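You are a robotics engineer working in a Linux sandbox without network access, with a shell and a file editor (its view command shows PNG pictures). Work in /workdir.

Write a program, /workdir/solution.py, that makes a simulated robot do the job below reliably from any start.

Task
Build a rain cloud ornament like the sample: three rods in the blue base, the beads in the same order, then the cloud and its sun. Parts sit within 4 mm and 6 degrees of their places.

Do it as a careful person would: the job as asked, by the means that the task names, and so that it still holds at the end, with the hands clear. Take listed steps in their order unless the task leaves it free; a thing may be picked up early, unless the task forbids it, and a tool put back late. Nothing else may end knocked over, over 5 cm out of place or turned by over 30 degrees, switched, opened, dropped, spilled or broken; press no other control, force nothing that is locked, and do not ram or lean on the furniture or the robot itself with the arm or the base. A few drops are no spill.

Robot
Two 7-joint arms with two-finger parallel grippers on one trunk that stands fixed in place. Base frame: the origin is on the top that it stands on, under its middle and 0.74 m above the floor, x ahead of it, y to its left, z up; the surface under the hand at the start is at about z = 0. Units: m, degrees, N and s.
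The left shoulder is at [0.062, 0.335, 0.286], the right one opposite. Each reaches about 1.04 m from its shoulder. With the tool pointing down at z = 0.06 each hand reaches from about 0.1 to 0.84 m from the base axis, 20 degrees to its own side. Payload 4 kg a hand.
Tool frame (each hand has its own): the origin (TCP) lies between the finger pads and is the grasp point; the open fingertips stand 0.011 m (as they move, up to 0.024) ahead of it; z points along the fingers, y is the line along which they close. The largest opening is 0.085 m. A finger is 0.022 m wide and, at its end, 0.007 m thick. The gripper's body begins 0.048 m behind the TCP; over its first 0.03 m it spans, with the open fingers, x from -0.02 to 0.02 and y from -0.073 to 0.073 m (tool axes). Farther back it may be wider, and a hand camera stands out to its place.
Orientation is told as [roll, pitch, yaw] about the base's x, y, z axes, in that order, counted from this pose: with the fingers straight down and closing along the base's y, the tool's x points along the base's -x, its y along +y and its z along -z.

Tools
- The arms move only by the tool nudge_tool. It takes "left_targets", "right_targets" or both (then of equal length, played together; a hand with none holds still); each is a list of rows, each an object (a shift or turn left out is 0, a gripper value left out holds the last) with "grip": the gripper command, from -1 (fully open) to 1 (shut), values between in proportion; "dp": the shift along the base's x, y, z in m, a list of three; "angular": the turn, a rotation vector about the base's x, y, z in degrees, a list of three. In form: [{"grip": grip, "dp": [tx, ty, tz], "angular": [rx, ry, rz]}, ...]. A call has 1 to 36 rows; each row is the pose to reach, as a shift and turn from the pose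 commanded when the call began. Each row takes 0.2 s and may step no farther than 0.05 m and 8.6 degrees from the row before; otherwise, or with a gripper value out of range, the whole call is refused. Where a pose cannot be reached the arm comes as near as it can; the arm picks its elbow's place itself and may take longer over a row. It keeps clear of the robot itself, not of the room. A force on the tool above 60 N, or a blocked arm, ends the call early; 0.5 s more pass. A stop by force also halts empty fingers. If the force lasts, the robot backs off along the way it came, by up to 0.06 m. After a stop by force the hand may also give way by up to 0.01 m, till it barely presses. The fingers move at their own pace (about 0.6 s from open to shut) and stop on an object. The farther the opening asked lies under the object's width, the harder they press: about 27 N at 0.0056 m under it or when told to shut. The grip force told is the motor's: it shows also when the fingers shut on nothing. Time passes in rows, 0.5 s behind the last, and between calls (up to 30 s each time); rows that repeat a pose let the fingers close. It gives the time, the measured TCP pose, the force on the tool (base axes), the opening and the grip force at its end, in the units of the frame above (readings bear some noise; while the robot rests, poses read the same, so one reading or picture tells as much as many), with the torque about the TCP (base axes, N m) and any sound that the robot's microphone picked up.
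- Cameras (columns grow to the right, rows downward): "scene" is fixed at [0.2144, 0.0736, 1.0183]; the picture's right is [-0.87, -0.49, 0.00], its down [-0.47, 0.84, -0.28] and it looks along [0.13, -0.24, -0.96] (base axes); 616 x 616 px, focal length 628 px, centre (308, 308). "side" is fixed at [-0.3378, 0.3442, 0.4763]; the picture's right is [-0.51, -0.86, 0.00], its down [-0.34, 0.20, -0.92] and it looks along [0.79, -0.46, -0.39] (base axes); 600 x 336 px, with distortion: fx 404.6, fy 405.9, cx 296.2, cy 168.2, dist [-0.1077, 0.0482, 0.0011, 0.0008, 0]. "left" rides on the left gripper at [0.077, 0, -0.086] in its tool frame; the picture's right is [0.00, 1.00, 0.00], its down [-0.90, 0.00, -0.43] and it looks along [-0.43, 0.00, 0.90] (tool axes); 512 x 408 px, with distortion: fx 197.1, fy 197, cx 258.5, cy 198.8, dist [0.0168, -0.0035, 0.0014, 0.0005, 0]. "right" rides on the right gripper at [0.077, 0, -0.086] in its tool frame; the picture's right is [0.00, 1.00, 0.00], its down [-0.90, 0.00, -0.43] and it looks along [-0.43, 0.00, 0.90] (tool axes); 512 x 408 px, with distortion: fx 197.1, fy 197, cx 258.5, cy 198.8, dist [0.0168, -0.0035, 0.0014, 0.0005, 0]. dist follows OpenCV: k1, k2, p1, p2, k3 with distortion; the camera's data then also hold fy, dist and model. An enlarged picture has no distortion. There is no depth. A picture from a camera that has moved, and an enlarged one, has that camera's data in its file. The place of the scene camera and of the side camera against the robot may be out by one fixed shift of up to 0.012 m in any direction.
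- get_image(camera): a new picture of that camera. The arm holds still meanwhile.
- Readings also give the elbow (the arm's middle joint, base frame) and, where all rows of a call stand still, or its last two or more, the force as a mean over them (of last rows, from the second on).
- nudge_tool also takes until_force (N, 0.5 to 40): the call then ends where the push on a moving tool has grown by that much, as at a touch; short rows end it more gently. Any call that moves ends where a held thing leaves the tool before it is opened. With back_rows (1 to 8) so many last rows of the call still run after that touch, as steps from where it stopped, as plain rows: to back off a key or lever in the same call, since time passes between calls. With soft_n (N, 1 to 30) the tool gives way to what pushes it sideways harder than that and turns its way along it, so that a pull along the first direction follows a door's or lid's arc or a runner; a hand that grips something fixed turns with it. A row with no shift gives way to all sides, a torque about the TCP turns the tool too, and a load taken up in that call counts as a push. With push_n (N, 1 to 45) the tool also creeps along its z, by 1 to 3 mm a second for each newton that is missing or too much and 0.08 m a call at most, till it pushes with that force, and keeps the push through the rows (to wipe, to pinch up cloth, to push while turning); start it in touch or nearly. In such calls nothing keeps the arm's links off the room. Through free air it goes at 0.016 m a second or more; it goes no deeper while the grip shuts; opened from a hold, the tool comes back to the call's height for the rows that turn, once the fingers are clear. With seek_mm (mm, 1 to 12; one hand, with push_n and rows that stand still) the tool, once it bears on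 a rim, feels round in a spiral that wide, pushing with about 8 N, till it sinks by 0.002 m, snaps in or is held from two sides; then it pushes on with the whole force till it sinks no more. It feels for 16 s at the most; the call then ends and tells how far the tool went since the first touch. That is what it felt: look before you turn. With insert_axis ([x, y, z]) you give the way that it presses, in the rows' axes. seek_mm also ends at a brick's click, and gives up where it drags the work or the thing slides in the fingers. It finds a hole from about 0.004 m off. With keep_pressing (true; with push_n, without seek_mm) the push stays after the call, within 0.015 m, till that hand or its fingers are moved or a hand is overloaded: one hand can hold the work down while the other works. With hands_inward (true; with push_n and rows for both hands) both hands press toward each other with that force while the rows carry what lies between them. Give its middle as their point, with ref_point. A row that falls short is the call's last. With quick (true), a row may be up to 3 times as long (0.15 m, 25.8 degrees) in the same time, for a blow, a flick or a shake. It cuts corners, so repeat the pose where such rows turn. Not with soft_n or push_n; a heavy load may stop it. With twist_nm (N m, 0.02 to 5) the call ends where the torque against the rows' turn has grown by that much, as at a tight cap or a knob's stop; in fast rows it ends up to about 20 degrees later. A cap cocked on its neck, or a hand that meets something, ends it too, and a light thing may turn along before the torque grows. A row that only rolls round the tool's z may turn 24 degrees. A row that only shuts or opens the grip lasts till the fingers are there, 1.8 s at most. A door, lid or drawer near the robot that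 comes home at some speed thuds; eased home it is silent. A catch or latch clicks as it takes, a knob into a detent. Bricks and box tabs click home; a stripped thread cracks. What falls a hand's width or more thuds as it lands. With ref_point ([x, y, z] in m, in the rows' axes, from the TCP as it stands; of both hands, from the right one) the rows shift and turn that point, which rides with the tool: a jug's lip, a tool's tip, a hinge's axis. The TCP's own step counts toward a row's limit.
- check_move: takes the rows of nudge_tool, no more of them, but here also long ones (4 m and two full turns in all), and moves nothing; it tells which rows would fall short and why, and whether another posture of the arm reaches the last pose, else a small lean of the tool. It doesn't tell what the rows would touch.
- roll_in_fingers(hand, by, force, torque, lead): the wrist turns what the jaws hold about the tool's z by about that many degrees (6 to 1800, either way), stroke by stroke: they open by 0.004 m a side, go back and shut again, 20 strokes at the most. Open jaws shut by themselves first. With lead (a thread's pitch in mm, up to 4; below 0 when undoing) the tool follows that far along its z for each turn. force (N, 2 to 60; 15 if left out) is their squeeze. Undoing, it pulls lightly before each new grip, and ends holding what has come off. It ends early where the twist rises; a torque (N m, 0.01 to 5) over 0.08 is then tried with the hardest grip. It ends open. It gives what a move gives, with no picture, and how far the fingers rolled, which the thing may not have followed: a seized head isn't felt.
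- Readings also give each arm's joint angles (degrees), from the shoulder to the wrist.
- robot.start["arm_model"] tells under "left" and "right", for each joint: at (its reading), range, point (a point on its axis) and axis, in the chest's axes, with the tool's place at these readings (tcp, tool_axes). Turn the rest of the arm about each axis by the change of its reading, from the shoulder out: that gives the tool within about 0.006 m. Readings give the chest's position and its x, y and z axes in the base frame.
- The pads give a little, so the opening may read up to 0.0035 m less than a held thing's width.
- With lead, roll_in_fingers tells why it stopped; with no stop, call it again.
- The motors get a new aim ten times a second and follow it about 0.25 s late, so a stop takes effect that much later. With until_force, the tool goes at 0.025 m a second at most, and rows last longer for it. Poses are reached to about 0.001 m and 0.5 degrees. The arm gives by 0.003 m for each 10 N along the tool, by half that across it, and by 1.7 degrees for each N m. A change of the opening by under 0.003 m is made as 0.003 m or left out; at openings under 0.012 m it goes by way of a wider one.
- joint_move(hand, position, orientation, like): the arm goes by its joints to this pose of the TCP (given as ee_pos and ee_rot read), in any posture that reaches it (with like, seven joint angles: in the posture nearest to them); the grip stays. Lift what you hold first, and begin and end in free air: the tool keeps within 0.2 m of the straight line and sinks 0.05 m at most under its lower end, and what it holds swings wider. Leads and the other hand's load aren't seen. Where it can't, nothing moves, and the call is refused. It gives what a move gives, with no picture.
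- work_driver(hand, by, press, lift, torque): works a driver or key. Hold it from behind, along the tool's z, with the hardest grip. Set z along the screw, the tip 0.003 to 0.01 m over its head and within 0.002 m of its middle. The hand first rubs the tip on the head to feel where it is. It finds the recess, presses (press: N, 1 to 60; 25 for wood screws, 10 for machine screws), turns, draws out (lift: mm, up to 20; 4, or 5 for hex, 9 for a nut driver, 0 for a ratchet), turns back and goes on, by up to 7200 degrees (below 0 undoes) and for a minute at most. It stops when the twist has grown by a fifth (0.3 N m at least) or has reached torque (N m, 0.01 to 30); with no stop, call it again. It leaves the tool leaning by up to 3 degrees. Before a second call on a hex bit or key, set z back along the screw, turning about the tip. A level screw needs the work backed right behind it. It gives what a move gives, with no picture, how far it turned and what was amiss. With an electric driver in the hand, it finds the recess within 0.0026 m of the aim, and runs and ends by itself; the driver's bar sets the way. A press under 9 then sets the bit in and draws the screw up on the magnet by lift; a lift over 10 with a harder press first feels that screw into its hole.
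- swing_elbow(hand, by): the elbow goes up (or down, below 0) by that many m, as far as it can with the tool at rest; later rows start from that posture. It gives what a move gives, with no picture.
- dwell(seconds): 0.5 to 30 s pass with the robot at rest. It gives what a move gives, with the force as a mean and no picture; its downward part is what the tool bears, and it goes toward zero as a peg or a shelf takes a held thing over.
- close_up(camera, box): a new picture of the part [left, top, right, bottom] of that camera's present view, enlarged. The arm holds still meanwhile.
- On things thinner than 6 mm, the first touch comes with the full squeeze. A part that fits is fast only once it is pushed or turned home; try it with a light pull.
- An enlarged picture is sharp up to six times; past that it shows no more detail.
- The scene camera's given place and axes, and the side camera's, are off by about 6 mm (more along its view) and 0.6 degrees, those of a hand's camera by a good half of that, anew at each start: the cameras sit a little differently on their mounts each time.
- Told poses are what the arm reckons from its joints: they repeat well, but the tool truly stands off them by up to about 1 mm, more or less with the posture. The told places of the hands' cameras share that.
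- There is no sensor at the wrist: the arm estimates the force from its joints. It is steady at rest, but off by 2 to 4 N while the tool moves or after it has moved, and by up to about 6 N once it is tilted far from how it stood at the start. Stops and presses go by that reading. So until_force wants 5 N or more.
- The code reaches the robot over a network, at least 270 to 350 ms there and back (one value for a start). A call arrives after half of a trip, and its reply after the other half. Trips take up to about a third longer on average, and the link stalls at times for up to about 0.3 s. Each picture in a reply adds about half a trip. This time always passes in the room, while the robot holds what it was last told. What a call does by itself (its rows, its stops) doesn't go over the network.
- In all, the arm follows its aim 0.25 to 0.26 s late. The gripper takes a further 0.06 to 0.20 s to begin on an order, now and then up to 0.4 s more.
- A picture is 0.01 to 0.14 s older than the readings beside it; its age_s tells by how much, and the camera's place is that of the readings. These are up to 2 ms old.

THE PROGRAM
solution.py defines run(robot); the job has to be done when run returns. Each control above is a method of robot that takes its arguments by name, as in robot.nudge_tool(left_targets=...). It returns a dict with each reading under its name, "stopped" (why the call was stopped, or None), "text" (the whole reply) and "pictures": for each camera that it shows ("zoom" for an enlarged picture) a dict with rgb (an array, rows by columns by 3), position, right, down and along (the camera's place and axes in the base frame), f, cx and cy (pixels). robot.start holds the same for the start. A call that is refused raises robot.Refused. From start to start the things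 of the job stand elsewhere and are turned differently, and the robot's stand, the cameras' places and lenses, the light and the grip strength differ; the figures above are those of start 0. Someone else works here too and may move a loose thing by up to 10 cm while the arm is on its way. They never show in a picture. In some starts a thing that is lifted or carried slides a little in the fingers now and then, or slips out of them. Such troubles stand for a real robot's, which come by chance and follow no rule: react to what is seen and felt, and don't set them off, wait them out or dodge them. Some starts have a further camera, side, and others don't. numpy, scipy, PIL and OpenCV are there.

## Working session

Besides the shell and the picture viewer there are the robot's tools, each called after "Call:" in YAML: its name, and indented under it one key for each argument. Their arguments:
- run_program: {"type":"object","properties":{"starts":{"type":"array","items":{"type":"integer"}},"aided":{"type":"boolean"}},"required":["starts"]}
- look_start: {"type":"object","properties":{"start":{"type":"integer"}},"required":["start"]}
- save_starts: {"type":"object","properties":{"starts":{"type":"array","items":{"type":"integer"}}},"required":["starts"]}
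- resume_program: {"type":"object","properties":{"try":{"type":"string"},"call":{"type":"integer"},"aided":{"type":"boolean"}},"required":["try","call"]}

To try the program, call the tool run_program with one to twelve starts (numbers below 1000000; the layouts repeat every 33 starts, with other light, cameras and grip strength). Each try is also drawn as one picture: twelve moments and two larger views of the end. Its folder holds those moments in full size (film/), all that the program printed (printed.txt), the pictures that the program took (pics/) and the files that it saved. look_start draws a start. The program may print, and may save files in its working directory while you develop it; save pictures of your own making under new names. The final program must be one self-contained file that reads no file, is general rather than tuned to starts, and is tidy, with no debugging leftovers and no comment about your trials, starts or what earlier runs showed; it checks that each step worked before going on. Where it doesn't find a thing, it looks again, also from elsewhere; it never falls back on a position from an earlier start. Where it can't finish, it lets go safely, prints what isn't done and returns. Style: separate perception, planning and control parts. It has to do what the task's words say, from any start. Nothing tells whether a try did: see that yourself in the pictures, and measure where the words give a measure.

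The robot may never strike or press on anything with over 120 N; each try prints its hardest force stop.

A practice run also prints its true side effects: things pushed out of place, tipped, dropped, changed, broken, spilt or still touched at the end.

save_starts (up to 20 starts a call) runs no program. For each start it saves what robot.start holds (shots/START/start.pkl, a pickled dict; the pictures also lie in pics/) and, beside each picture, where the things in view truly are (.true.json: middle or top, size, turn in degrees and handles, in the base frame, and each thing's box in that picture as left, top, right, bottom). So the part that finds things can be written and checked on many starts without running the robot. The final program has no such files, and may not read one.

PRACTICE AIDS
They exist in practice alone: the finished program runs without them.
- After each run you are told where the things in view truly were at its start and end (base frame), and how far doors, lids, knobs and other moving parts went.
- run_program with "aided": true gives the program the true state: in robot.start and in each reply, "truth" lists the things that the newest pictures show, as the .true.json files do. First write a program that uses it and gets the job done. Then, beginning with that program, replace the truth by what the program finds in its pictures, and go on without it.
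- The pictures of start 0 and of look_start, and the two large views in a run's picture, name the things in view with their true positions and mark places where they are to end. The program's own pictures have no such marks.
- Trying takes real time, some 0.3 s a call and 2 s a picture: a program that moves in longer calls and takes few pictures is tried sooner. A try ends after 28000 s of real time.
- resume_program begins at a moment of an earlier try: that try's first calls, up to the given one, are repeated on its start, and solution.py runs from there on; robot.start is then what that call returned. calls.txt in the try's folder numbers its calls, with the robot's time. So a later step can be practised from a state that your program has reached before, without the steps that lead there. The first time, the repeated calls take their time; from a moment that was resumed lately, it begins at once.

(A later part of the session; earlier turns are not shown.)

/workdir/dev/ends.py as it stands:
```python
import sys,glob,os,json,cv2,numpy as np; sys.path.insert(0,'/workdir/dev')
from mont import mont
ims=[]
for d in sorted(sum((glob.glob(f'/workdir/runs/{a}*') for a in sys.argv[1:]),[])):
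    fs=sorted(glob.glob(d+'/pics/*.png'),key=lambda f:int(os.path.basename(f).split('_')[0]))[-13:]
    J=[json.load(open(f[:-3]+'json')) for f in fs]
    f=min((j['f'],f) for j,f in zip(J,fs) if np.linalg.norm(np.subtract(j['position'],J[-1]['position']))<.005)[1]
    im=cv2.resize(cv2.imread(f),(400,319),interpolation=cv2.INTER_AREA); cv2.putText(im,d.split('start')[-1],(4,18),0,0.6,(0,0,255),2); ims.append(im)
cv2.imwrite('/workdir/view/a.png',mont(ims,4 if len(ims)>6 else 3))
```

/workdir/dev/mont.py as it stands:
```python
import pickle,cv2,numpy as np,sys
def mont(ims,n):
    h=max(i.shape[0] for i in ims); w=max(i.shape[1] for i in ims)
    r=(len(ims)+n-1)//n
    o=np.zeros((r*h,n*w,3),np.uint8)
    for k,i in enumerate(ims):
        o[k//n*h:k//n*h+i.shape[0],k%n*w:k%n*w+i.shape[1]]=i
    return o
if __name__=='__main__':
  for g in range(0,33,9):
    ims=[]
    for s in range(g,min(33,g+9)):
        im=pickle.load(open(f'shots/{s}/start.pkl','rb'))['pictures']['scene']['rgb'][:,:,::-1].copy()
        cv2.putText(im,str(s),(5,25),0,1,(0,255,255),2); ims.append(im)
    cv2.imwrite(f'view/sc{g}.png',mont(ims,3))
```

Call:
run_program:
  starts: [410,411,412,413,414,415,416,417,418,419,420]

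```text
start 410: the program ran to its end; ended at 639 s after 375 calls; force stops 0; side effects: none; picture: runs/058_start410/film.png
truly, at the start (base frame, m): ornament base middle [0.337, 0.22, 0.015], turned 170.0 degrees; raindrop bead middle [0.215, -0.137, 0.014], turned 159.0 degrees; raindrop bead middle [-0.024, 0.156, 0.014], turned 75.0 degrees; raindrop bead middle [0.189, 0.119, 0.026], turned -144.0 degrees; raindrop bead middle [0.366, 0.028, 0.014], turned 101.0 degrees; raindrop bead middle [0.236, 0.001, 0.014], turned 159.0 degrees; raindrop bead middle [0.298, -0.057, 0.014], turned -142.0 degrees; raindrop bead middle [0.406, -0.11, 0.014], turned -79.0 degrees; raindrop bead middle [0.181, -0.082, 0.014], turned 152.0 degrees; raindrop bead middle [0.264, -0.241, 0.014], turned 60.0 degrees; brass rod middle [0.464, -0.227, 0.076], turned -68.0 degrees; brass rod middle [0.481, -0.269, 0.076], turned -68.0 degrees; brass rod middle [0.497, -0.31, 0.076], turned -68.0 degrees; plywood cloud middle [0.55, -0.148, 0.029], turned -175.0 degrees; plywood sun middle [0.463, -0.345, 0.039], turned -68.0 degrees; sample ornament middle [0.538, 0.078, 0.121], turned -62.0 degrees
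truly, at the end (base frame, m): ornament base middle [0.337, 0.22, 0.015], turned 170.0 degrees; raindrop bead middle [0.296, 0.228, 0.098], turned 89.0 degrees; raindrop bead middle [0.296, 0.228, 0.044], turned 63.0 degrees; raindrop bead middle [0.296, 0.227, 0.071], turned -175.0 degrees; raindrop bead middle [0.338, 0.221, 0.044], turned 66.0 degrees; raindrop bead middle [0.338, 0.22, 0.071], turned 155.0 degrees; raindrop bead middle [0.38, 0.213, 0.071], turned -91.0 degrees; raindrop bead middle [0.337, 0.221, 0.098], turned -76.0 degrees; raindrop bead middle [0.38, 0.212, 0.098], turned -155.0 degrees; raindrop bead middle [0.379, 0.213, 0.044], turned 110.0 degrees; brass rod middle [0.337, 0.22, 0.072], turned 4.0 degrees; brass rod middle [0.379, 0.213, 0.072], turned -56.0 degrees; brass rod middle [0.296, 0.228, 0.072], turned -25.0 degrees; plywood cloud middle [0.337, 0.22, 0.151], turned 170.0 degrees; plywood sun middle [0.297, 0.228, 0.172], turned -10.0 degrees; bead board middle [0.159, 0.116, 0.01], turned -50.0 degrees
The ornament is built.

start 411: the program ran to its end; ended at 698 s after 395 calls; force stops 0; side effects: none; picture: runs/058_start411/film.png
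truly, at the start (base frame, m): ornament base middle [0.328, 0.024, 0.015], turned 35.0 degrees; raindrop bead middle [0.022, 0.146, 0.014], turned 150.0 degrees; raindrop bead middle [0.115, 0.202, 0.014], turned -2.0 degrees; raindrop bead middle [0.089, 0.085, 0.026], turned 103.0 degrees; raindrop bead middle [0.214, 0.034, 0.014], turned -129.0 degrees; raindrop bead middle [0.051, 0.221, 0.014], turned 104.0 degrees; raindrop bead middle [0.194, 0.166, 0.014], turned -146.0 degrees; raindrop bead middle [0.199, -0.048, 0.014], turned -57.0 degrees; raindrop bead middle [0.227, 0.131, 0.01], turned 120.0 degrees; raindrop bead middle [0.351, -0.162, 0.014], turned 176.0 degrees; brass rod middle [0.453, -0.163, 0.076], turned -25.0 degrees; brass rod middle [0.494, -0.183, 0.076], turned -25.0 degrees; brass rod middle [0.534, -0.202, 0.076], turned -25.0 degrees; plywood cloud middle [0.261, -0.171, 0.029], turned 140.0 degrees; plywood sun middle [0.533, -0.251, 0.039], turned -25.0 degrees; rod holder middle [0.481, -0.232, 0.02], turned -25.0 degrees
truly, at the end (base frame, m): ornament base middle [0.328, 0.024, 0.015], turned 35.0 degrees; raindrop bead middle [0.294, 0.0, 0.044], turned 43.0 degrees; raindrop bead middle [0.362, 0.048, 0.044], turned 164.0 degrees; raindrop bead middle [0.328, 0.024, 0.044], turned 74.0 degrees; raindrop bead middle [0.294, 0.0, 0.098], turned -123.0 degrees; raindrop bead middle [0.363, 0.049, 0.098], turned -74.0 degrees; raindrop bead middle [0.329, 0.024, 0.098], turned 171.0 degrees; raindrop bead middle [0.294, 0.0, 0.071], turned -92.0 degrees; raindrop bead middle [0.363, 0.048, 0.071], turned -121.0 degrees; raindrop bead middle [0.329, 0.024, 0.071], turned -166.0 degrees; brass rod middle [0.328, 0.024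, 0.072], turned 6.0 degrees; brass rod middle [0.294, 0.0, 0.072], turned 6.0 degrees; brass rod middle [0.363, 0.048, 0.072], turned 20.0 degrees; plywood cloud middle [0.329, 0.025, 0.151], turned 36.0 degrees; plywood sun middle [0.362, 0.049, 0.172], turned 36.0 degrees; bead board middle [0.102, 0.089, 0.01], turned -45.0 degrees
Setback: the white bead is not where it was.
Setback: the teal bead is not seen in its place.
The ornament is built.

start 412: the program ran to its end; ended at 669 s after 382 calls; force stops 0; side effects: none; picture: runs/058_start412/film.png
truly, at the start (base frame, m): ornament base middle [0.419, -0.116, 0.015], turned -25.0 degrees; raindrop bead middle [0.281, 0.21, 0.014], turned -62.0 degrees; raindrop bead middle [0.471, -0.012, 0.014], turned -69.0 degrees; raindrop bead middle [0.371, 0.218, 0.014], turned 82.0 degrees; raindrop bead middle [0.187, 0.024, 0.026], turned -157.0 degrees; raindrop bead middle [0.211, -0.196, 0.014], turned -46.0 degrees; raindrop bead middle [0.233, 0.142, 0.014], turned -30.0 degrees; raindrop bead middle [0.22, 0.195, 0.014], turned -55.0 degrees; raindrop bead middle [0.313, -0.022, 0.011], turned 55.0 degrees; raindrop bead middle [0.246, -0.117, 0.014], turned -92.0 degrees; brass rod middle [0.326, -0.337, 0.076], turned -120.0 degrees; brass rod middle [0.304, -0.376, 0.076], turned -120.0 degrees; brass rod middle [0.281, -0.415, 0.076], turned -120.0 degrees; plywood cloud middle [0.462, -0.277, 0.029], turned -111.0 degrees; plywood sun middle [0.232, -0.41, 0.039], turned -120.0 degrees; sample ornament middle [0.617, -0.216, 0.121], turned -63.0 degrees
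truly, at the end (base frame, m): ornament base middle [0.419, -0.116, 0.015], turned -25.0 degrees; raindrop bead middle [0.419, -0.116, 0.071], turned -76.0 degrees; raindrop bead middle [0.42, -0.116, 0.098], turned -83.0 degrees; raindrop bead middle [0.418, -0.116, 0.044], turned 43.0 degrees; raindrop bead middle [0.381, -0.098, 0.098], turned -150.0 degrees; raindrop bead middle [0.381, -0.098, 0.044], turned -25.0 degrees; raindrop bead middle [0.381, -0.098, 0.071], turned -8.0 degrees; raindrop bead middle [0.457, -0.134, 0.044], turned -116.0 degrees; raindrop bead middle [0.457, -0.134, 0.071], turned 45.0 degrees; raindrop bead middle [0.458, -0.134, 0.098], turned -16.0 degrees; brass rod middle [0.419, -0.116, 0.072], turned -84.0 degrees; brass rod middle [0.381, -0.098, 0.072], turned -115.0 degrees; brass rod middle [0.457, -0.134, 0.072], turned -70.0 degrees; plywood cloud middle [0.421, -0.117, 0.151], turned -25.0 degrees; plywood sun middle [0.458, -0.134, 0.172], turned -25.0 degrees; sample ornament middle [0.617, -0.216, 0.121], turned -63.0 degrees
The ornament is built.

start 413: the program ran to its end; ended at 649 s after 387 calls; force stops 0; side effects: none; picture: runs/058_start413/film.png
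truly, at the start (base frame, m): ornament base middle [0.366, -0.154, 0.015], turned 62.0 degrees; raindrop bead middle [0.208, 0.147, 0.01], turned -36.0 degrees; raindrop bead middle [0.084, 0.069, 0.014], turned -24.0 degrees; raindrop bead middle [0.251, 0.078, 0.014], turned -60.0 degrees; raindrop bead middle [0.091, 0.006, 0.026], turned 96.0 degrees; raindrop bead middle [0.264, 0.128, 0.014], turned -75.0 degrees; raindrop bead middle [0.188, 0.027, 0.026], turned -96.0 degrees; raindrop bead middle [0.234, -0.071, 0.014], turned 63.0 degrees; raindrop bead middle [0.092, 0.13, 0.014], turned 122.0 degrees; raindrop bead middle [0.246, -0.26, 0.014], turned 104.0 degrees; brass rod middle [0.463, -0.27, 0.076], turned -67.0 degrees; brass rod middle [0.481, -0.312, 0.076], turned -67.0 degrees; brass rod middle [0.498, -0.353, 0.076], turned -67.0 degrees; plywood cloud middle [0.576, -0.233, 0.029], turned 9.0 degrees; plywood sun middle [0.465, -0.389, 0.039], turned -67.0 degrees; rod holder middle [0.439, -0.34, 0.02], turned -67.0 degrees
truly, at the end (base frame, m): ornament base middle [0.366, -0.154, 0.015], turned 62.0 degrees; raindrop bead middle [0.386, -0.116, 0.098], turned 174.0 degrees; raindrop bead middle [0.386, -0.117, 0.044], turned -75.0 degrees; raindrop bead middle [0.366, -0.154, 0.044], turned -93.0 degrees; raindrop bead middle [0.387, -0.117, 0.071], turned 128.0 degrees; raindrop bead middle [0.366, -0.154, 0.071], turned -101.0 degrees; raindrop bead middle [0.366, -0.154, 0.098], turned -128.0 degrees; raindrop bead middle [0.346, -0.191, 0.071], turned 14.0 degrees; raindrop bead middle [0.346, -0.191, 0.098], turned 50.0 degrees; raindrop bead middle [0.346, -0.191, 0.044], turned 88.0 degrees; brass rod middle [0.346,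 -0.191, 0.072], turned -44.0 degrees; brass rod middle [0.366, -0.154, 0.072], turned -13.0 degrees; brass rod middle [0.386, -0.117, 0.072], turned -29.0 degrees; plywood cloud middle [0.367, -0.153, 0.151], turned 62.0 degrees; plywood sun middle [0.387, -0.117, 0.172], turned -118.0 degrees; bead board middle [0.173, 0.018, 0.01], turned -45.0 degrees
The ornament is built.

start 414: the program ran to its end; ended at 655 s after 397 calls; force stops 0; side effects: none; picture: runs/058_start414/film.png
truly, at the start (base frame, m): ornament base middle [0.321, -0.237, 0.015], turned 75.0 degrees; raindrop bead middle [0.124, 0.127, 0.014], turned 132.0 degrees; raindrop bead middle [0.049, 0.069, 0.014], turned -50.0 degrees; raindrop bead middle [0.069, 0.117, 0.014], turned 57.0 degrees; raindrop bead middle [0.208, 0.164, 0.014], turned 139.0 degrees; raindrop bead middle [0.184, 0.015, 0.014], turned -33.0 degrees; raindrop bead middle [0.293, -0.117, 0.014], turned 113.0 degrees; raindrop bead middle [0.404, -0.063, 0.014], turned -4.0 degrees; raindrop bead middle [0.38, -0.02, 0.014], turned -139.0 degrees; raindrop bead middle [0.329, 0.018, 0.014], turned 136.0 degrees; brass rod middle [0.549, -0.213, 0.076], turned -51.0 degrees; brass rod middle [0.578, -0.248, 0.076], turned -51.0 degrees; brass rod middle [0.606, -0.282, 0.076], turned -51.0 degrees; plywood cloud middle [0.432, -0.105, 0.029], turned 52.0 degrees; plywood sun middle [0.584, -0.326, 0.039], turned -51.0 degrees; sample ornament middle [0.715, -0.103, 0.121], turned -14.0 degrees
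truly, at the end (base frame, m): ornament base middle [0.321, -0.237, 0.015], turned 75.0 degrees; raindrop bead middle [0.311, -0.278, 0.044], turned 134.0 degrees; raindrop bead middle [0.331, -0.197, 0.044], turned -56.0 degrees; raindrop bead middle [0.31, -0.278, 0.098], turned -29.0 degrees; raindrop bead middle [0.332, -0.197, 0.071], turned 158.0 degrees; raindrop bead middle [0.331, -0.197, 0.098], turned -16.0 degrees; raindrop bead middle [0.321, -0.237, 0.098], turned 122.0 degrees; raindrop bead middle [0.311, -0.278, 0.071], turned -43.0 degrees; raindrop bead middle [0.322, -0.237, 0.044], turned -111.0 degrees; raindrop bead middle [0.321, -0.238, 0.071], turned 98.0 degrees; brass rod middle [0.321, -0.237, 0.072], turned -30.0 degrees; brass rod middle [0.31, -0.278, 0.072], turned -15.0 degrees; brass rod middle [0.332, -0.197, 0.072], turned -30.0 degrees; plywood cloud middle [0.321, -0.237, 0.151], turned 75.0 degrees; plywood sun middle [0.332, -0.197, 0.172], turned 76.0 degrees; bead board middle [0.154, -0.073, 0.01], turned -31.0 degrees
Setback: the right arm was stopped on its way.
The right hand has lost the teal bead.
The ornament is built.

start 415: the program ran to its end; ended at 626 s after 370 calls; force stops 0; side effects: none; picture: runs/058_start415/film.png
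truly, at the start (base frame, m): ornament base middle [0.359, -0.12, 0.015], turned -92.0 degrees; raindrop bead middle [0.393, 0.2, 0.014], turned -87.0 degrees; raindrop bead middle [0.43, 0.059, 0.014], turned 100.0 degrees; raindrop bead middle [0.183, -0.029, 0.01], turned 93.0 degrees; raindrop bead middle [0.195, 0.182, 0.014], turned -117.0 degrees; raindrop bead middle [0.24, -0.168, 0.014], turned 134.0 degrees; raindrop bead middle [0.455, 0.108, 0.014], turned 62.0 degrees; raindrop bead middle [0.276, -0.08, 0.014], turned -25.0 degrees; raindrop bead middle [0.289, 0.236, 0.014], turned 57.0 degrees; raindrop bead middle [0.456, -0.026, 0.014], turned 9.0 degrees; brass rod middle [0.334, -0.379, 0.076], turned -122.0 degrees; brass rod middle [0.31, -0.417, 0.076], turned -122.0 degrees; brass rod middle [0.286, -0.455, 0.076], turned -122.0 degrees; plywood cloud middle [0.506, -0.131, 0.029], turned -154.0 degrees; plywood sun middle [0.238, -0.448, 0.039], turned -122.0 degrees; sample ornament middle [0.628, -0.298, 0.121], turned -111.0 degrees
truly, at the end (base frame, m): ornament base middle [0.359, -0.12, 0.015], turned -92.0 degrees; raindrop bead middle [0.361, -0.078, 0.044], turned -111.0 degrees; raindrop bead middle [0.359, -0.121, 0.098], turned 103.0 degrees; raindrop bead middle [0.357, -0.162, 0.071], turned 121.0 degrees; raindrop bead middle [0.361, -0.078, 0.098], turned -162.0 degrees; raindrop bead middle [0.357, -0.163, 0.098], turned 140.0 degrees; raindrop bead middle [0.361, -0.079, 0.071], turned 78.0 degrees; raindrop bead middle [0.357, -0.163, 0.044], turned -79.0 degrees; raindrop bead middle [0.359, -0.12, 0.044], turned 10.0 degrees; raindrop bead middle [0.359, -0.12, 0.071], turned -17.0 degrees; brass rod middle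 [0.359, -0.121, 0.072], turned -92.0 degrees; brass rod middle [0.361, -0.079, 0.072], turned -92.0 degrees; brass rod middle [0.357, -0.162, 0.072], turned -47.0 degrees; plywood cloud middle [0.359, -0.122, 0.151], turned -92.0 degrees; plywood sun middle [0.358, -0.163, 0.172], turned -93.0 degrees; bead board middle [0.254, 0.082, 0.01], turned -100.0 degrees
The ornament is built.

start 416: the program ran to its end; ended at 627 s after 385 calls; force stops 0; side effects: none; picture: runs/058_start416/film.png
truly, at the start (base frame, m): ornament base middle [0.312, -0.095, 0.015], turned 105.0 degrees; raindrop bead middle [0.281, 0.217, 0.026], turned -16.0 degrees; raindrop bead middle [0.303, 0.302, 0.014], turned -6.0 degrees; raindrop bead middle [0.188, -0.028, 0.014], turned 15.0 degrees; raindrop bead middle [0.399, -0.127, 0.014], turned 141.0 degrees; raindrop bead middle [0.41, 0.287, 0.014], turned -101.0 degrees; raindrop bead middle [0.376, 0.336, 0.014], turned -115.0 degrees; raindrop bead middle [0.228, 0.309, 0.014], turned 37.0 degrees; raindrop bead middle [0.435, 0.006, 0.014], turned -121.0 degrees; raindrop bead middle [0.445, -0.072, 0.014], turned -33.0 degrees; brass rod middle [0.444, -0.259, 0.076], turned -107.0 degrees; brass rod middle [0.43, -0.302, 0.076], turned -107.0 degrees; brass rod middle [0.417, -0.345, 0.076], turned -107.0 degrees; plywood cloud middle [0.171, -0.233, 0.029], turned -95.0 degrees; plywood sun middle [0.369, -0.351, 0.039], turned -107.0 degrees; sample ornament middle [0.611, -0.278, 0.121], turned -60.0 degrees
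truly, at the end (base frame, m): ornament base middle [0.312, -0.095, 0.015], turned 105.0 degrees; raindrop bead middle [0.323, -0.135, 0.044], turned -23.0 degrees; raindrop bead middle [0.323, -0.136, 0.071], turned 6.0 degrees; raindrop bead middle [0.301, -0.055, 0.071], turned 34.0 degrees; raindrop bead middle [0.323, -0.135, 0.098], turned -155.0 degrees; raindrop bead middle [0.301, -0.055, 0.098], turned -160.0 degrees; raindrop bead middle [0.301, -0.054, 0.044], turned -64.0 degrees; raindrop bead middle [0.312, -0.095, 0.098], turned 28.0 degrees; raindrop bead middle [0.312, -0.095, 0.044], turned -115.0 degrees; raindrop bead middle [0.312, -0.095, 0.071], turned -3.0 degrees; brass rod middle [0.301, -0.054, 0.072], turned -104.0 degrees; brass rod middle [0.312, -0.095, 0.072], turned -60.0 degrees; brass rod middle [0.323, -0.135, 0.072], turned -43.0 degrees; plywood cloud middle [0.312, -0.095, 0.151], turned 105.0 degrees; plywood sun middle [0.302, -0.055, 0.172], turned -74.0 degrees; bead board middle [0.263, 0.162, 0.01], turned -119.0 degrees
Setback: the fingers did not close on the teal bead.
The ornament is built.

start 417: the program ran to its end; ended at 603 s after 373 calls; force stops 0; side effects: none; picture: runs/058_start417/film.png
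truly, at the start (base frame, m): ornament base middle [0.415, -0.189, 0.015], turned -170.0 degrees; raindrop bead middle [0.309, -0.03, 0.014], turned -16.0 degrees; raindrop bead middle [0.446, 0.147, 0.014], turned -81.0 degrees; raindrop bead middle [0.289, -0.076, 0.014], turned 64.0 degrees; raindrop bead middle [0.265, -0.147, 0.014], turned 147.0 degrees; raindrop bead middle [0.411, -0.081, 0.014], turned 34.0 degrees; raindrop bead middle [0.197, -0.203, 0.014], turned -67.0 degrees; raindrop bead middle [0.451, -0.287, 0.014], turned -180.0 degrees; raindrop bead middle [0.361, 0.171, 0.026], turned -134.0 degrees; raindrop bead middle [0.361, -0.013, 0.014], turned -76.0 degrees; brass rod middle [0.285, -0.299, 0.076], turned -69.0 degrees; brass rod middle [0.301, -0.341, 0.076], turned -69.0 degrees; brass rod middle [0.316, -0.383, 0.076], turned -69.0 degrees; plywood cloud middle [0.521, -0.382, 0.029], turned 54.0 degrees; plywood sun middle [0.281, -0.417, 0.039], turned -69.0 degrees; sample ornament middle [0.631, -0.153, 0.121], turned -105.0 degrees
truly, at the end (base frame, m): ornament base middle [0.415, -0.189, 0.015], turned -170.0 degrees; raindrop bead middle [0.374, -0.197, 0.098], turned 4.0 degrees; raindrop bead middle [0.373, -0.196, 0.044], turned -147.0 degrees; raindrop bead middle [0.457, -0.182, 0.098], turned 39.0 degrees; raindrop bead middle [0.415, -0.189, 0.044], turned -178.0 degrees; raindrop bead middle [0.415, -0.189, 0.071], turned 47.0 degrees; raindrop bead middle [0.415, -0.189, 0.098], turned -45.0 degrees; raindrop bead middle [0.456, -0.181, 0.071], turned -157.0 degrees; raindrop bead middle [0.374, -0.196, 0.071], turned 147.0 degrees; raindrop bead middle [0.456, -0.182, 0.044], turned -25.0 degrees; brass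 rod middle [0.374, -0.196, 0.072], turned -35.0 degrees; brass rod middle [0.456, -0.182, 0.072], turned -21.0 degrees; brass rod middle [0.415, -0.189, 0.072], turned -20.0 degrees; plywood cloud middle [0.415, -0.19, 0.151], turned -170.0 degrees; plywood sun middle [0.374, -0.197, 0.172], turned 10.0 degrees; bead board middle [0.319, 0.103, 0.01], turned -82.0 degrees
The ornament is built.

start 418: the program ran to its end; ended at 629 s after 376 calls; force stops 0; side effects: none; picture: runs/058_start418/film.png
truly, at the start (base frame, m): ornament base middle [0.187, -0.195, 0.015], turned 137.0 degrees; raindrop bead middle [0.403, -0.016, 0.014], turned 48.0 degrees; raindrop bead middle [0.252, 0.007, 0.026], turned -21.0 degrees; raindrop bead middle [0.166, 0.152, 0.014], turned -135.0 degrees; raindrop bead middle [0.282, -0.044, 0.014], turned 83.0 degrees; raindrop bead middle [0.379, 0.165, 0.014], turned -91.0 degrees; raindrop bead middle [0.328, -0.157, 0.014], turned -92.0 degrees; raindrop bead middle [0.349, -0.274, 0.014], turned -28.0 degrees; raindrop bead middle [0.419, -0.161, 0.014], turned 136.0 degrees; raindrop bead middle [0.352, -0.096, 0.014], turned 52.0 degrees; brass rod middle [0.306, -0.362, 0.076], turned -89.0 degrees; brass rod middle [0.306, -0.407, 0.076], turned -89.0 degrees; brass rod middle [0.307, -0.452, 0.076], turned -89.0 degrees; plywood cloud middle [0.392, -0.582, 0.029], turned 77.0 degrees; plywood sun middle [0.263, -0.473, 0.039], turned -89.0 degrees; sample ornament middle [0.593, -0.377, 0.121], turned -91.0 degrees
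truly, at the end (base frame, m): ornament base middle [0.187, -0.195, 0.015], turned 137.0 degrees; raindrop bead middle [0.218, -0.224, 0.044], turned 25.0 degrees; raindrop bead middle [0.157, -0.166, 0.044], turned -29.0 degrees; raindrop bead middle [0.156, -0.166, 0.071], turned 97.0 degrees; raindrop bead middle [0.218, -0.224, 0.098], turned 85.0 degrees; raindrop bead middle [0.156, -0.167, 0.098], turned -114.0 degrees; raindrop bead middle [0.187, -0.196, 0.098], turned -95.0 degrees; raindrop bead middle [0.218, -0.224, 0.071], turned -21.0 degrees; raindrop bead middle [0.187, -0.195, 0.044], turned 138.0 degrees; raindrop bead middle [0.188, -0.195, 0.071], turned 69.0 degrees; brass rod middle [0.187, -0.196, 0.072], turned -103.0 degrees; brass rod middle [0.218, -0.224, 0.072], turned -59.0 degrees; brass rod middle [0.157, -0.166, 0.072], turned 1.0 degrees; plywood cloud middle [0.187, -0.195, 0.151], turned 136.0 degrees; plywood sun middle [0.157, -0.166, 0.172], turned 137.0 degrees; bead board middle [0.222, 0.053, 0.01], turned -97.0 degrees
The ornament is built.

start 419: the program ran to its end; ended at 585 s after 365 calls; force stops 0; side effects: none; picture: runs/058_start419/film.png
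truly, at the start (base frame, m): ornament base middle [0.256, -0.176, 0.015], turned 78.0 degrees; raindrop bead middle [0.283, 0.237, 0.014], turned 38.0 degrees; raindrop bead middle [0.482, 0.143, 0.014], turned 141.0 degrees; raindrop bead middle [0.458, 0.01, 0.014], turned 145.0 degrees; raindrop bead middle [0.389, -0.173, 0.014], turned -107.0 degrees; raindrop bead middle [0.229, 0.212, 0.014], turned 89.0 degrees; raindrop bead middle [0.419, -0.124, 0.014], turned 37.0 degrees; raindrop bead middle [0.413, 0.205, 0.014], turned -160.0 degrees; raindrop bead middle [0.34, 0.192, 0.014], turned -169.0 degrees; raindrop bead middle [0.335, -0.038, 0.014], turned -93.0 degrees; brass rod middle [0.398, -0.321, 0.076], turned -90.0 degrees; brass rod middle [0.398, -0.366, 0.076], turned -90.0 degrees; brass rod middle [0.398, -0.411, 0.076], turned -90.0 degrees; plywood cloud middle [0.205, -0.472, 0.029], turned -35.0 degrees; plywood sun middle [0.353, -0.431, 0.039], turned -90.0 degrees; sample ornament middle [0.528, -0.414, 0.121], turned -107.0 degrees
truly, at the end (base frame, m): ornament base middle [0.256, -0.176, 0.015], turned 78.0 degrees; raindrop bead middle [0.247, -0.217, 0.044], turned -61.0 degrees; raindrop bead middle [0.247, -0.217, 0.071], turned 79.0 degrees; raindrop bead middle [0.256, -0.176, 0.044], turned 139.0 degrees; raindrop bead middle [0.248, -0.217, 0.098], turned -119.0 degrees; raindrop bead middle [0.266, -0.135, 0.098], turned 66.0 degrees; raindrop bead middle [0.256, -0.176, 0.098], turned 29.0 degrees; raindrop bead middle [0.265, -0.135, 0.044], turned 122.0 degrees; raindrop bead middle [0.265, -0.135, 0.071], turned 163.0 degrees; raindrop bead middle [0.256, -0.176, 0.071], turned -86.0 degrees; brass rod middle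 [0.256, -0.176, 0.072], turned -103.0 degrees; brass rod middle [0.247, -0.217, 0.072], turned -132.0 degrees; brass rod middle [0.265, -0.135, 0.072], turned -87.0 degrees; plywood cloud middle [0.257, -0.175, 0.151], turned 78.0 degrees; plywood sun middle [0.267, -0.135, 0.172], turned 77.0 degrees; rod holder middle [0.348, -0.376, 0.02], turned -90.0 degrees
The ornament is built.

start 420: the program ran to its end; ended at 956 s after 555 calls; force stops 0; side effects: none; picture: runs/058_start420/film.png
truly, at the start (base frame, m): ornament base middle [0.361, -0.087, 0.015], turned 39.0 degrees; raindrop bead middle [0.259, 0.075, 0.014], turned 142.0 degrees; raindrop bead middle [0.129, 0.116, 0.014], turned -31.0 degrees; raindrop bead middle [0.19, 0.177, 0.014], turned -30.0 degrees; raindrop bead middle [0.252, -0.223, 0.014], turned -97.0 degrees; raindrop bead middle [0.339, -0.242, 0.014], turned -9.0 degrees; raindrop bead middle [0.236, -0.016, 0.026], turned -176.0 degrees; raindrop bead middle [0.432, -0.124, 0.014], turned 130.0 degrees; raindrop bead middle [0.411, -0.238, 0.014], turned 147.0 degrees; raindrop bead middle [0.34, -0.329, 0.014], turned 131.0 degrees; brass rod middle [0.509, -0.25, 0.076], turned -49.0 degrees; brass rod middle [0.538, -0.284, 0.076], turned -49.0 degrees; brass rod middle [0.568, -0.318, 0.076], turned -49.0 degrees; plywood cloud middle [0.612, -0.402, 0.029], turned -133.0 degrees; plywood sun middle [0.547, -0.362, 0.039], turned -49.0 degrees; sample ornament middle [0.661, -0.043, 0.121], turned -19.0 degrees
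truly, at the end (base frame, m): ornament base middle [0.361, -0.087, 0.015], turned 39.0 degrees; raindrop bead middle [0.361, -0.087, 0.071], turned 105.0 degrees; raindrop bead middle [0.361, -0.087, 0.098], turned -73.0 degrees; raindrop bead middle [0.361, -0.087, 0.044], turned -51.0 degrees; raindrop bead middle [0.328, -0.114, 0.098], turned -132.0 degrees; raindrop bead middle [0.394, -0.061, 0.098], turned -43.0 degrees; raindrop bead middle [0.329, -0.113, 0.071], turned 93.0 degrees; raindrop bead middle [0.394, -0.06, 0.044], turned -168.0 degrees; raindrop bead middle [0.394, -0.06, 0.071], turned -51.0 degrees; raindrop bead middle [0.328, -0.114, 0.044], turned 168.0 degrees; brass rod middle [0.361, -0.087, 0.072], turned -5.0 degrees; brass rod middle [0.328, -0.113, 0.072], turned -6.0 degrees; brass rod middle [0.394, -0.06, 0.072], turned -6.0 degrees; plywood cloud middle [0.362, -0.086, 0.151], turned 39.0 degrees; plywood sun middle [0.394, -0.06, 0.172], turned 39.0 degrees; bead board middle [0.178, -0.035, 0.01], turned -40.0 degrees
Setback: the blue bead is not where it was.
Setback: the right arm was stopped on its way.
The right hand has lost the teal bead.
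Setback: the teal bead is not where it was.
Setback: the teal bead is not where it was.
Setback: the teal bead is not where it was.
Setback: the teal bead is not where it was.
Setback: the teal bead is not where it was.
Setback: the left arm was stopped on its way.
The left hand has lost the teal bead.
The ornament is built.
```

```bash
cd /workdir && md5sum solution.py && wc -l solution.py && python dev/ends.py 058 && ls runs | tail -15
```

```text
42470d4284cb56b2b2cdca7c6ab09c7a  solution.py
2364 solution.py
057_start1142
057_start1154
057_start1194
057_start408
058_start410
058_start411
058_start412
058_start413
058_start414
058_start415
058_start416
058_start417
058_start418
058_start419
058_start420
```

View /workdir/view/a.png

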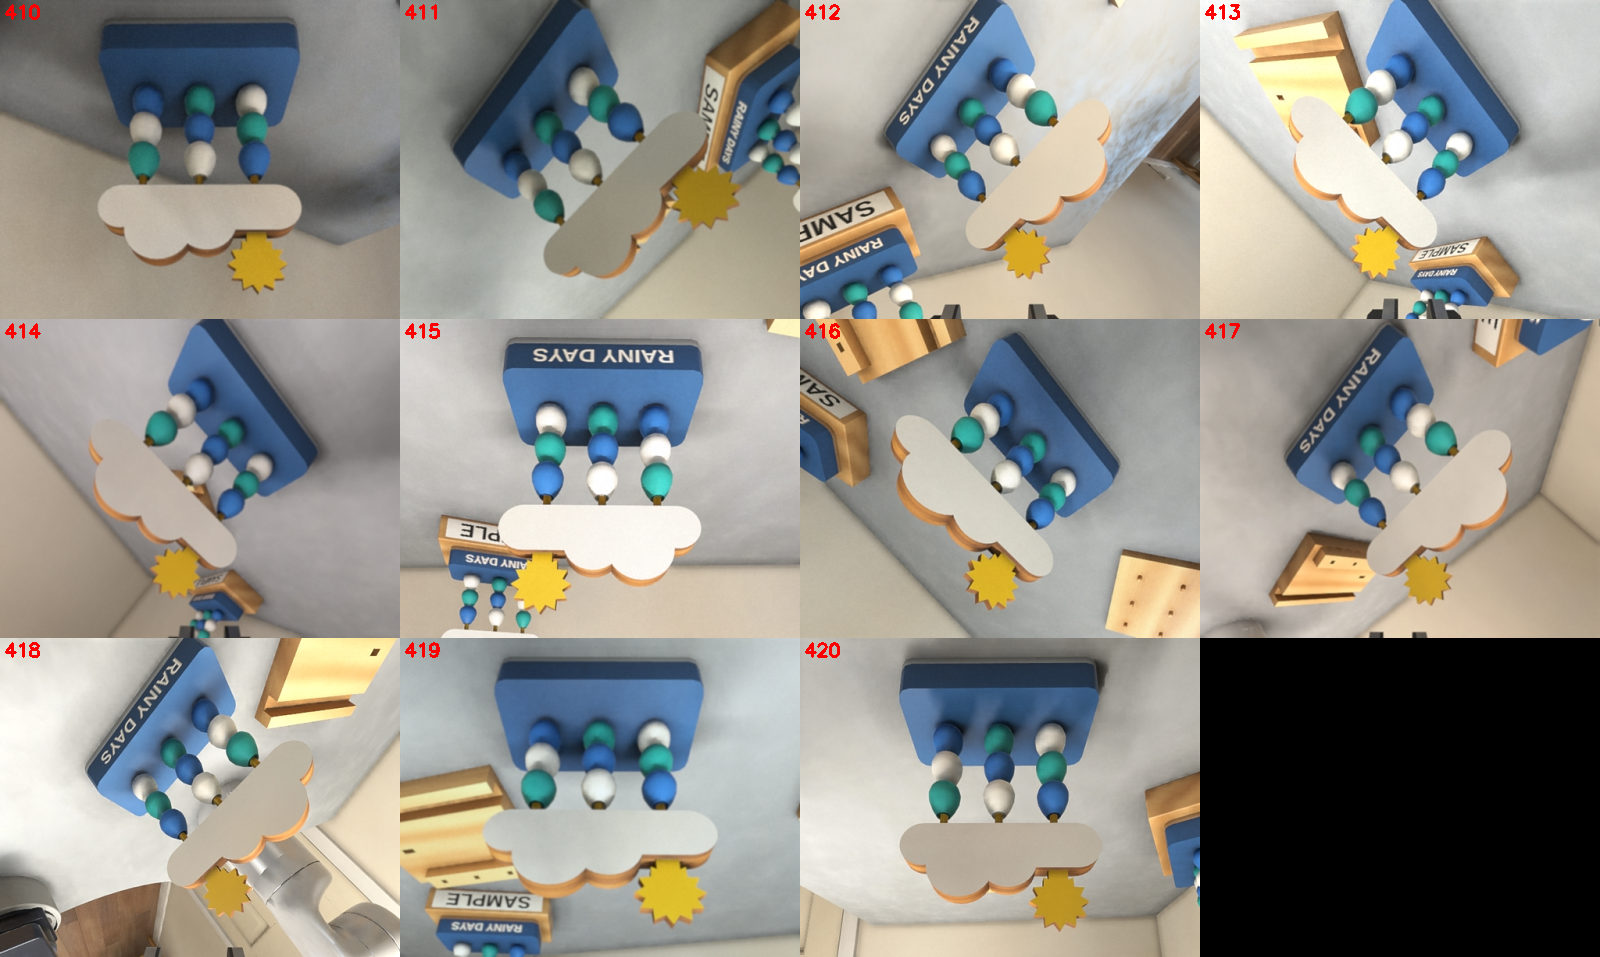

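```bash
cd /workdir && cat runs/058_start420/printed.txt | head -60; ls runs/058_start420; ls runs/058_start420/pics | grep png | wc -l; wc -l runs/058_start420/calls.txt; wc -l src/*.py; grep -n "not where it was" src/*.py
```

```text
Setback: the blue bead is not where it was.
Setback: the right arm was stopped on its way.
The right hand has lost the teal bead.
Setback: the teal bead is not where it was.
Setback: the teal bead is not where it was.
Setback: the teal bead is not where it was.
Setback: the teal bead is not where it was.
Setback: the teal bead is not where it was.
Setback: the left arm was stopped on its way.
The left hand has lost the teal bead.
The ornament is built.
calls.txt
film
film.png
pics
printed.txt
solution.py
206
554 runs/058_start420/calls.txt
   155 src/00_head.py
    87 src/05_shapes.py
    46 src/06_models.py
   238 src/10_fit.py
   348 src/12_scene.py
   560 src/20_planning.py
   235 src/30_control.py
   719 src/40_job.py
  2388 total
src/40_job.py:229:            raise Setback(f"the {thing} is not where it was")
src/40_job.py:257:                raise Setback(f"the {thing} is not where it was")
```

```bash
cd /workdir && head -5 runs/058_start420/calls.txt; cat dev/sheet.py | head -40
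```

```text
1 0.2 s get_image
2 0.7 s get_image
3 1.2 s close_up
4 4.2 s nudge_tool
5 6.6 s joint_move
import sys,glob,cv2,os
sys.path.insert(0,'/workdir/dev')
from mont import mont
# sheet.py rundir out ncols [indices...]
d=sys.argv[1]; out=sys.argv[2]; n=int(sys.argv[3])
fs=sorted(glob.glob(d+'/pics/*.png'))
if len(sys.argv)>4:
    want=[]
    for a in sys.argv[4:]:
        if '-' in a: x,y=a.split('-'); want+=list(range(int(x),int(y)+1))
        else: want.append(int(a))
    fs=[f for f in fs if int(os.path.basename(f).split('_')[0]) in want]
ims=[]
for f in fs:
    im=cv2.imread(f)
    if im.shape[0]>410 or im.shape[1]>512:
        k=min(410/im.shape[0],512/im.shape[1]); im=cv2.resize(im,None,fx=k,fy=k,interpolation=cv2.INTER_AREA)
    cv2.putText(im,os.path.basename(f)[:-4],(5,18),0,0.6,(0,255,255),2); ims.append(im)
o=mont(ims,n)
k=float(os.environ.get('K',1))
if k!=1:o=cv2.resize(o,None,fx=k,fy=k,interpolation=cv2.INTER_AREA)
cv2.imwrite('/workdir/view/'+out+'.png',o)
```

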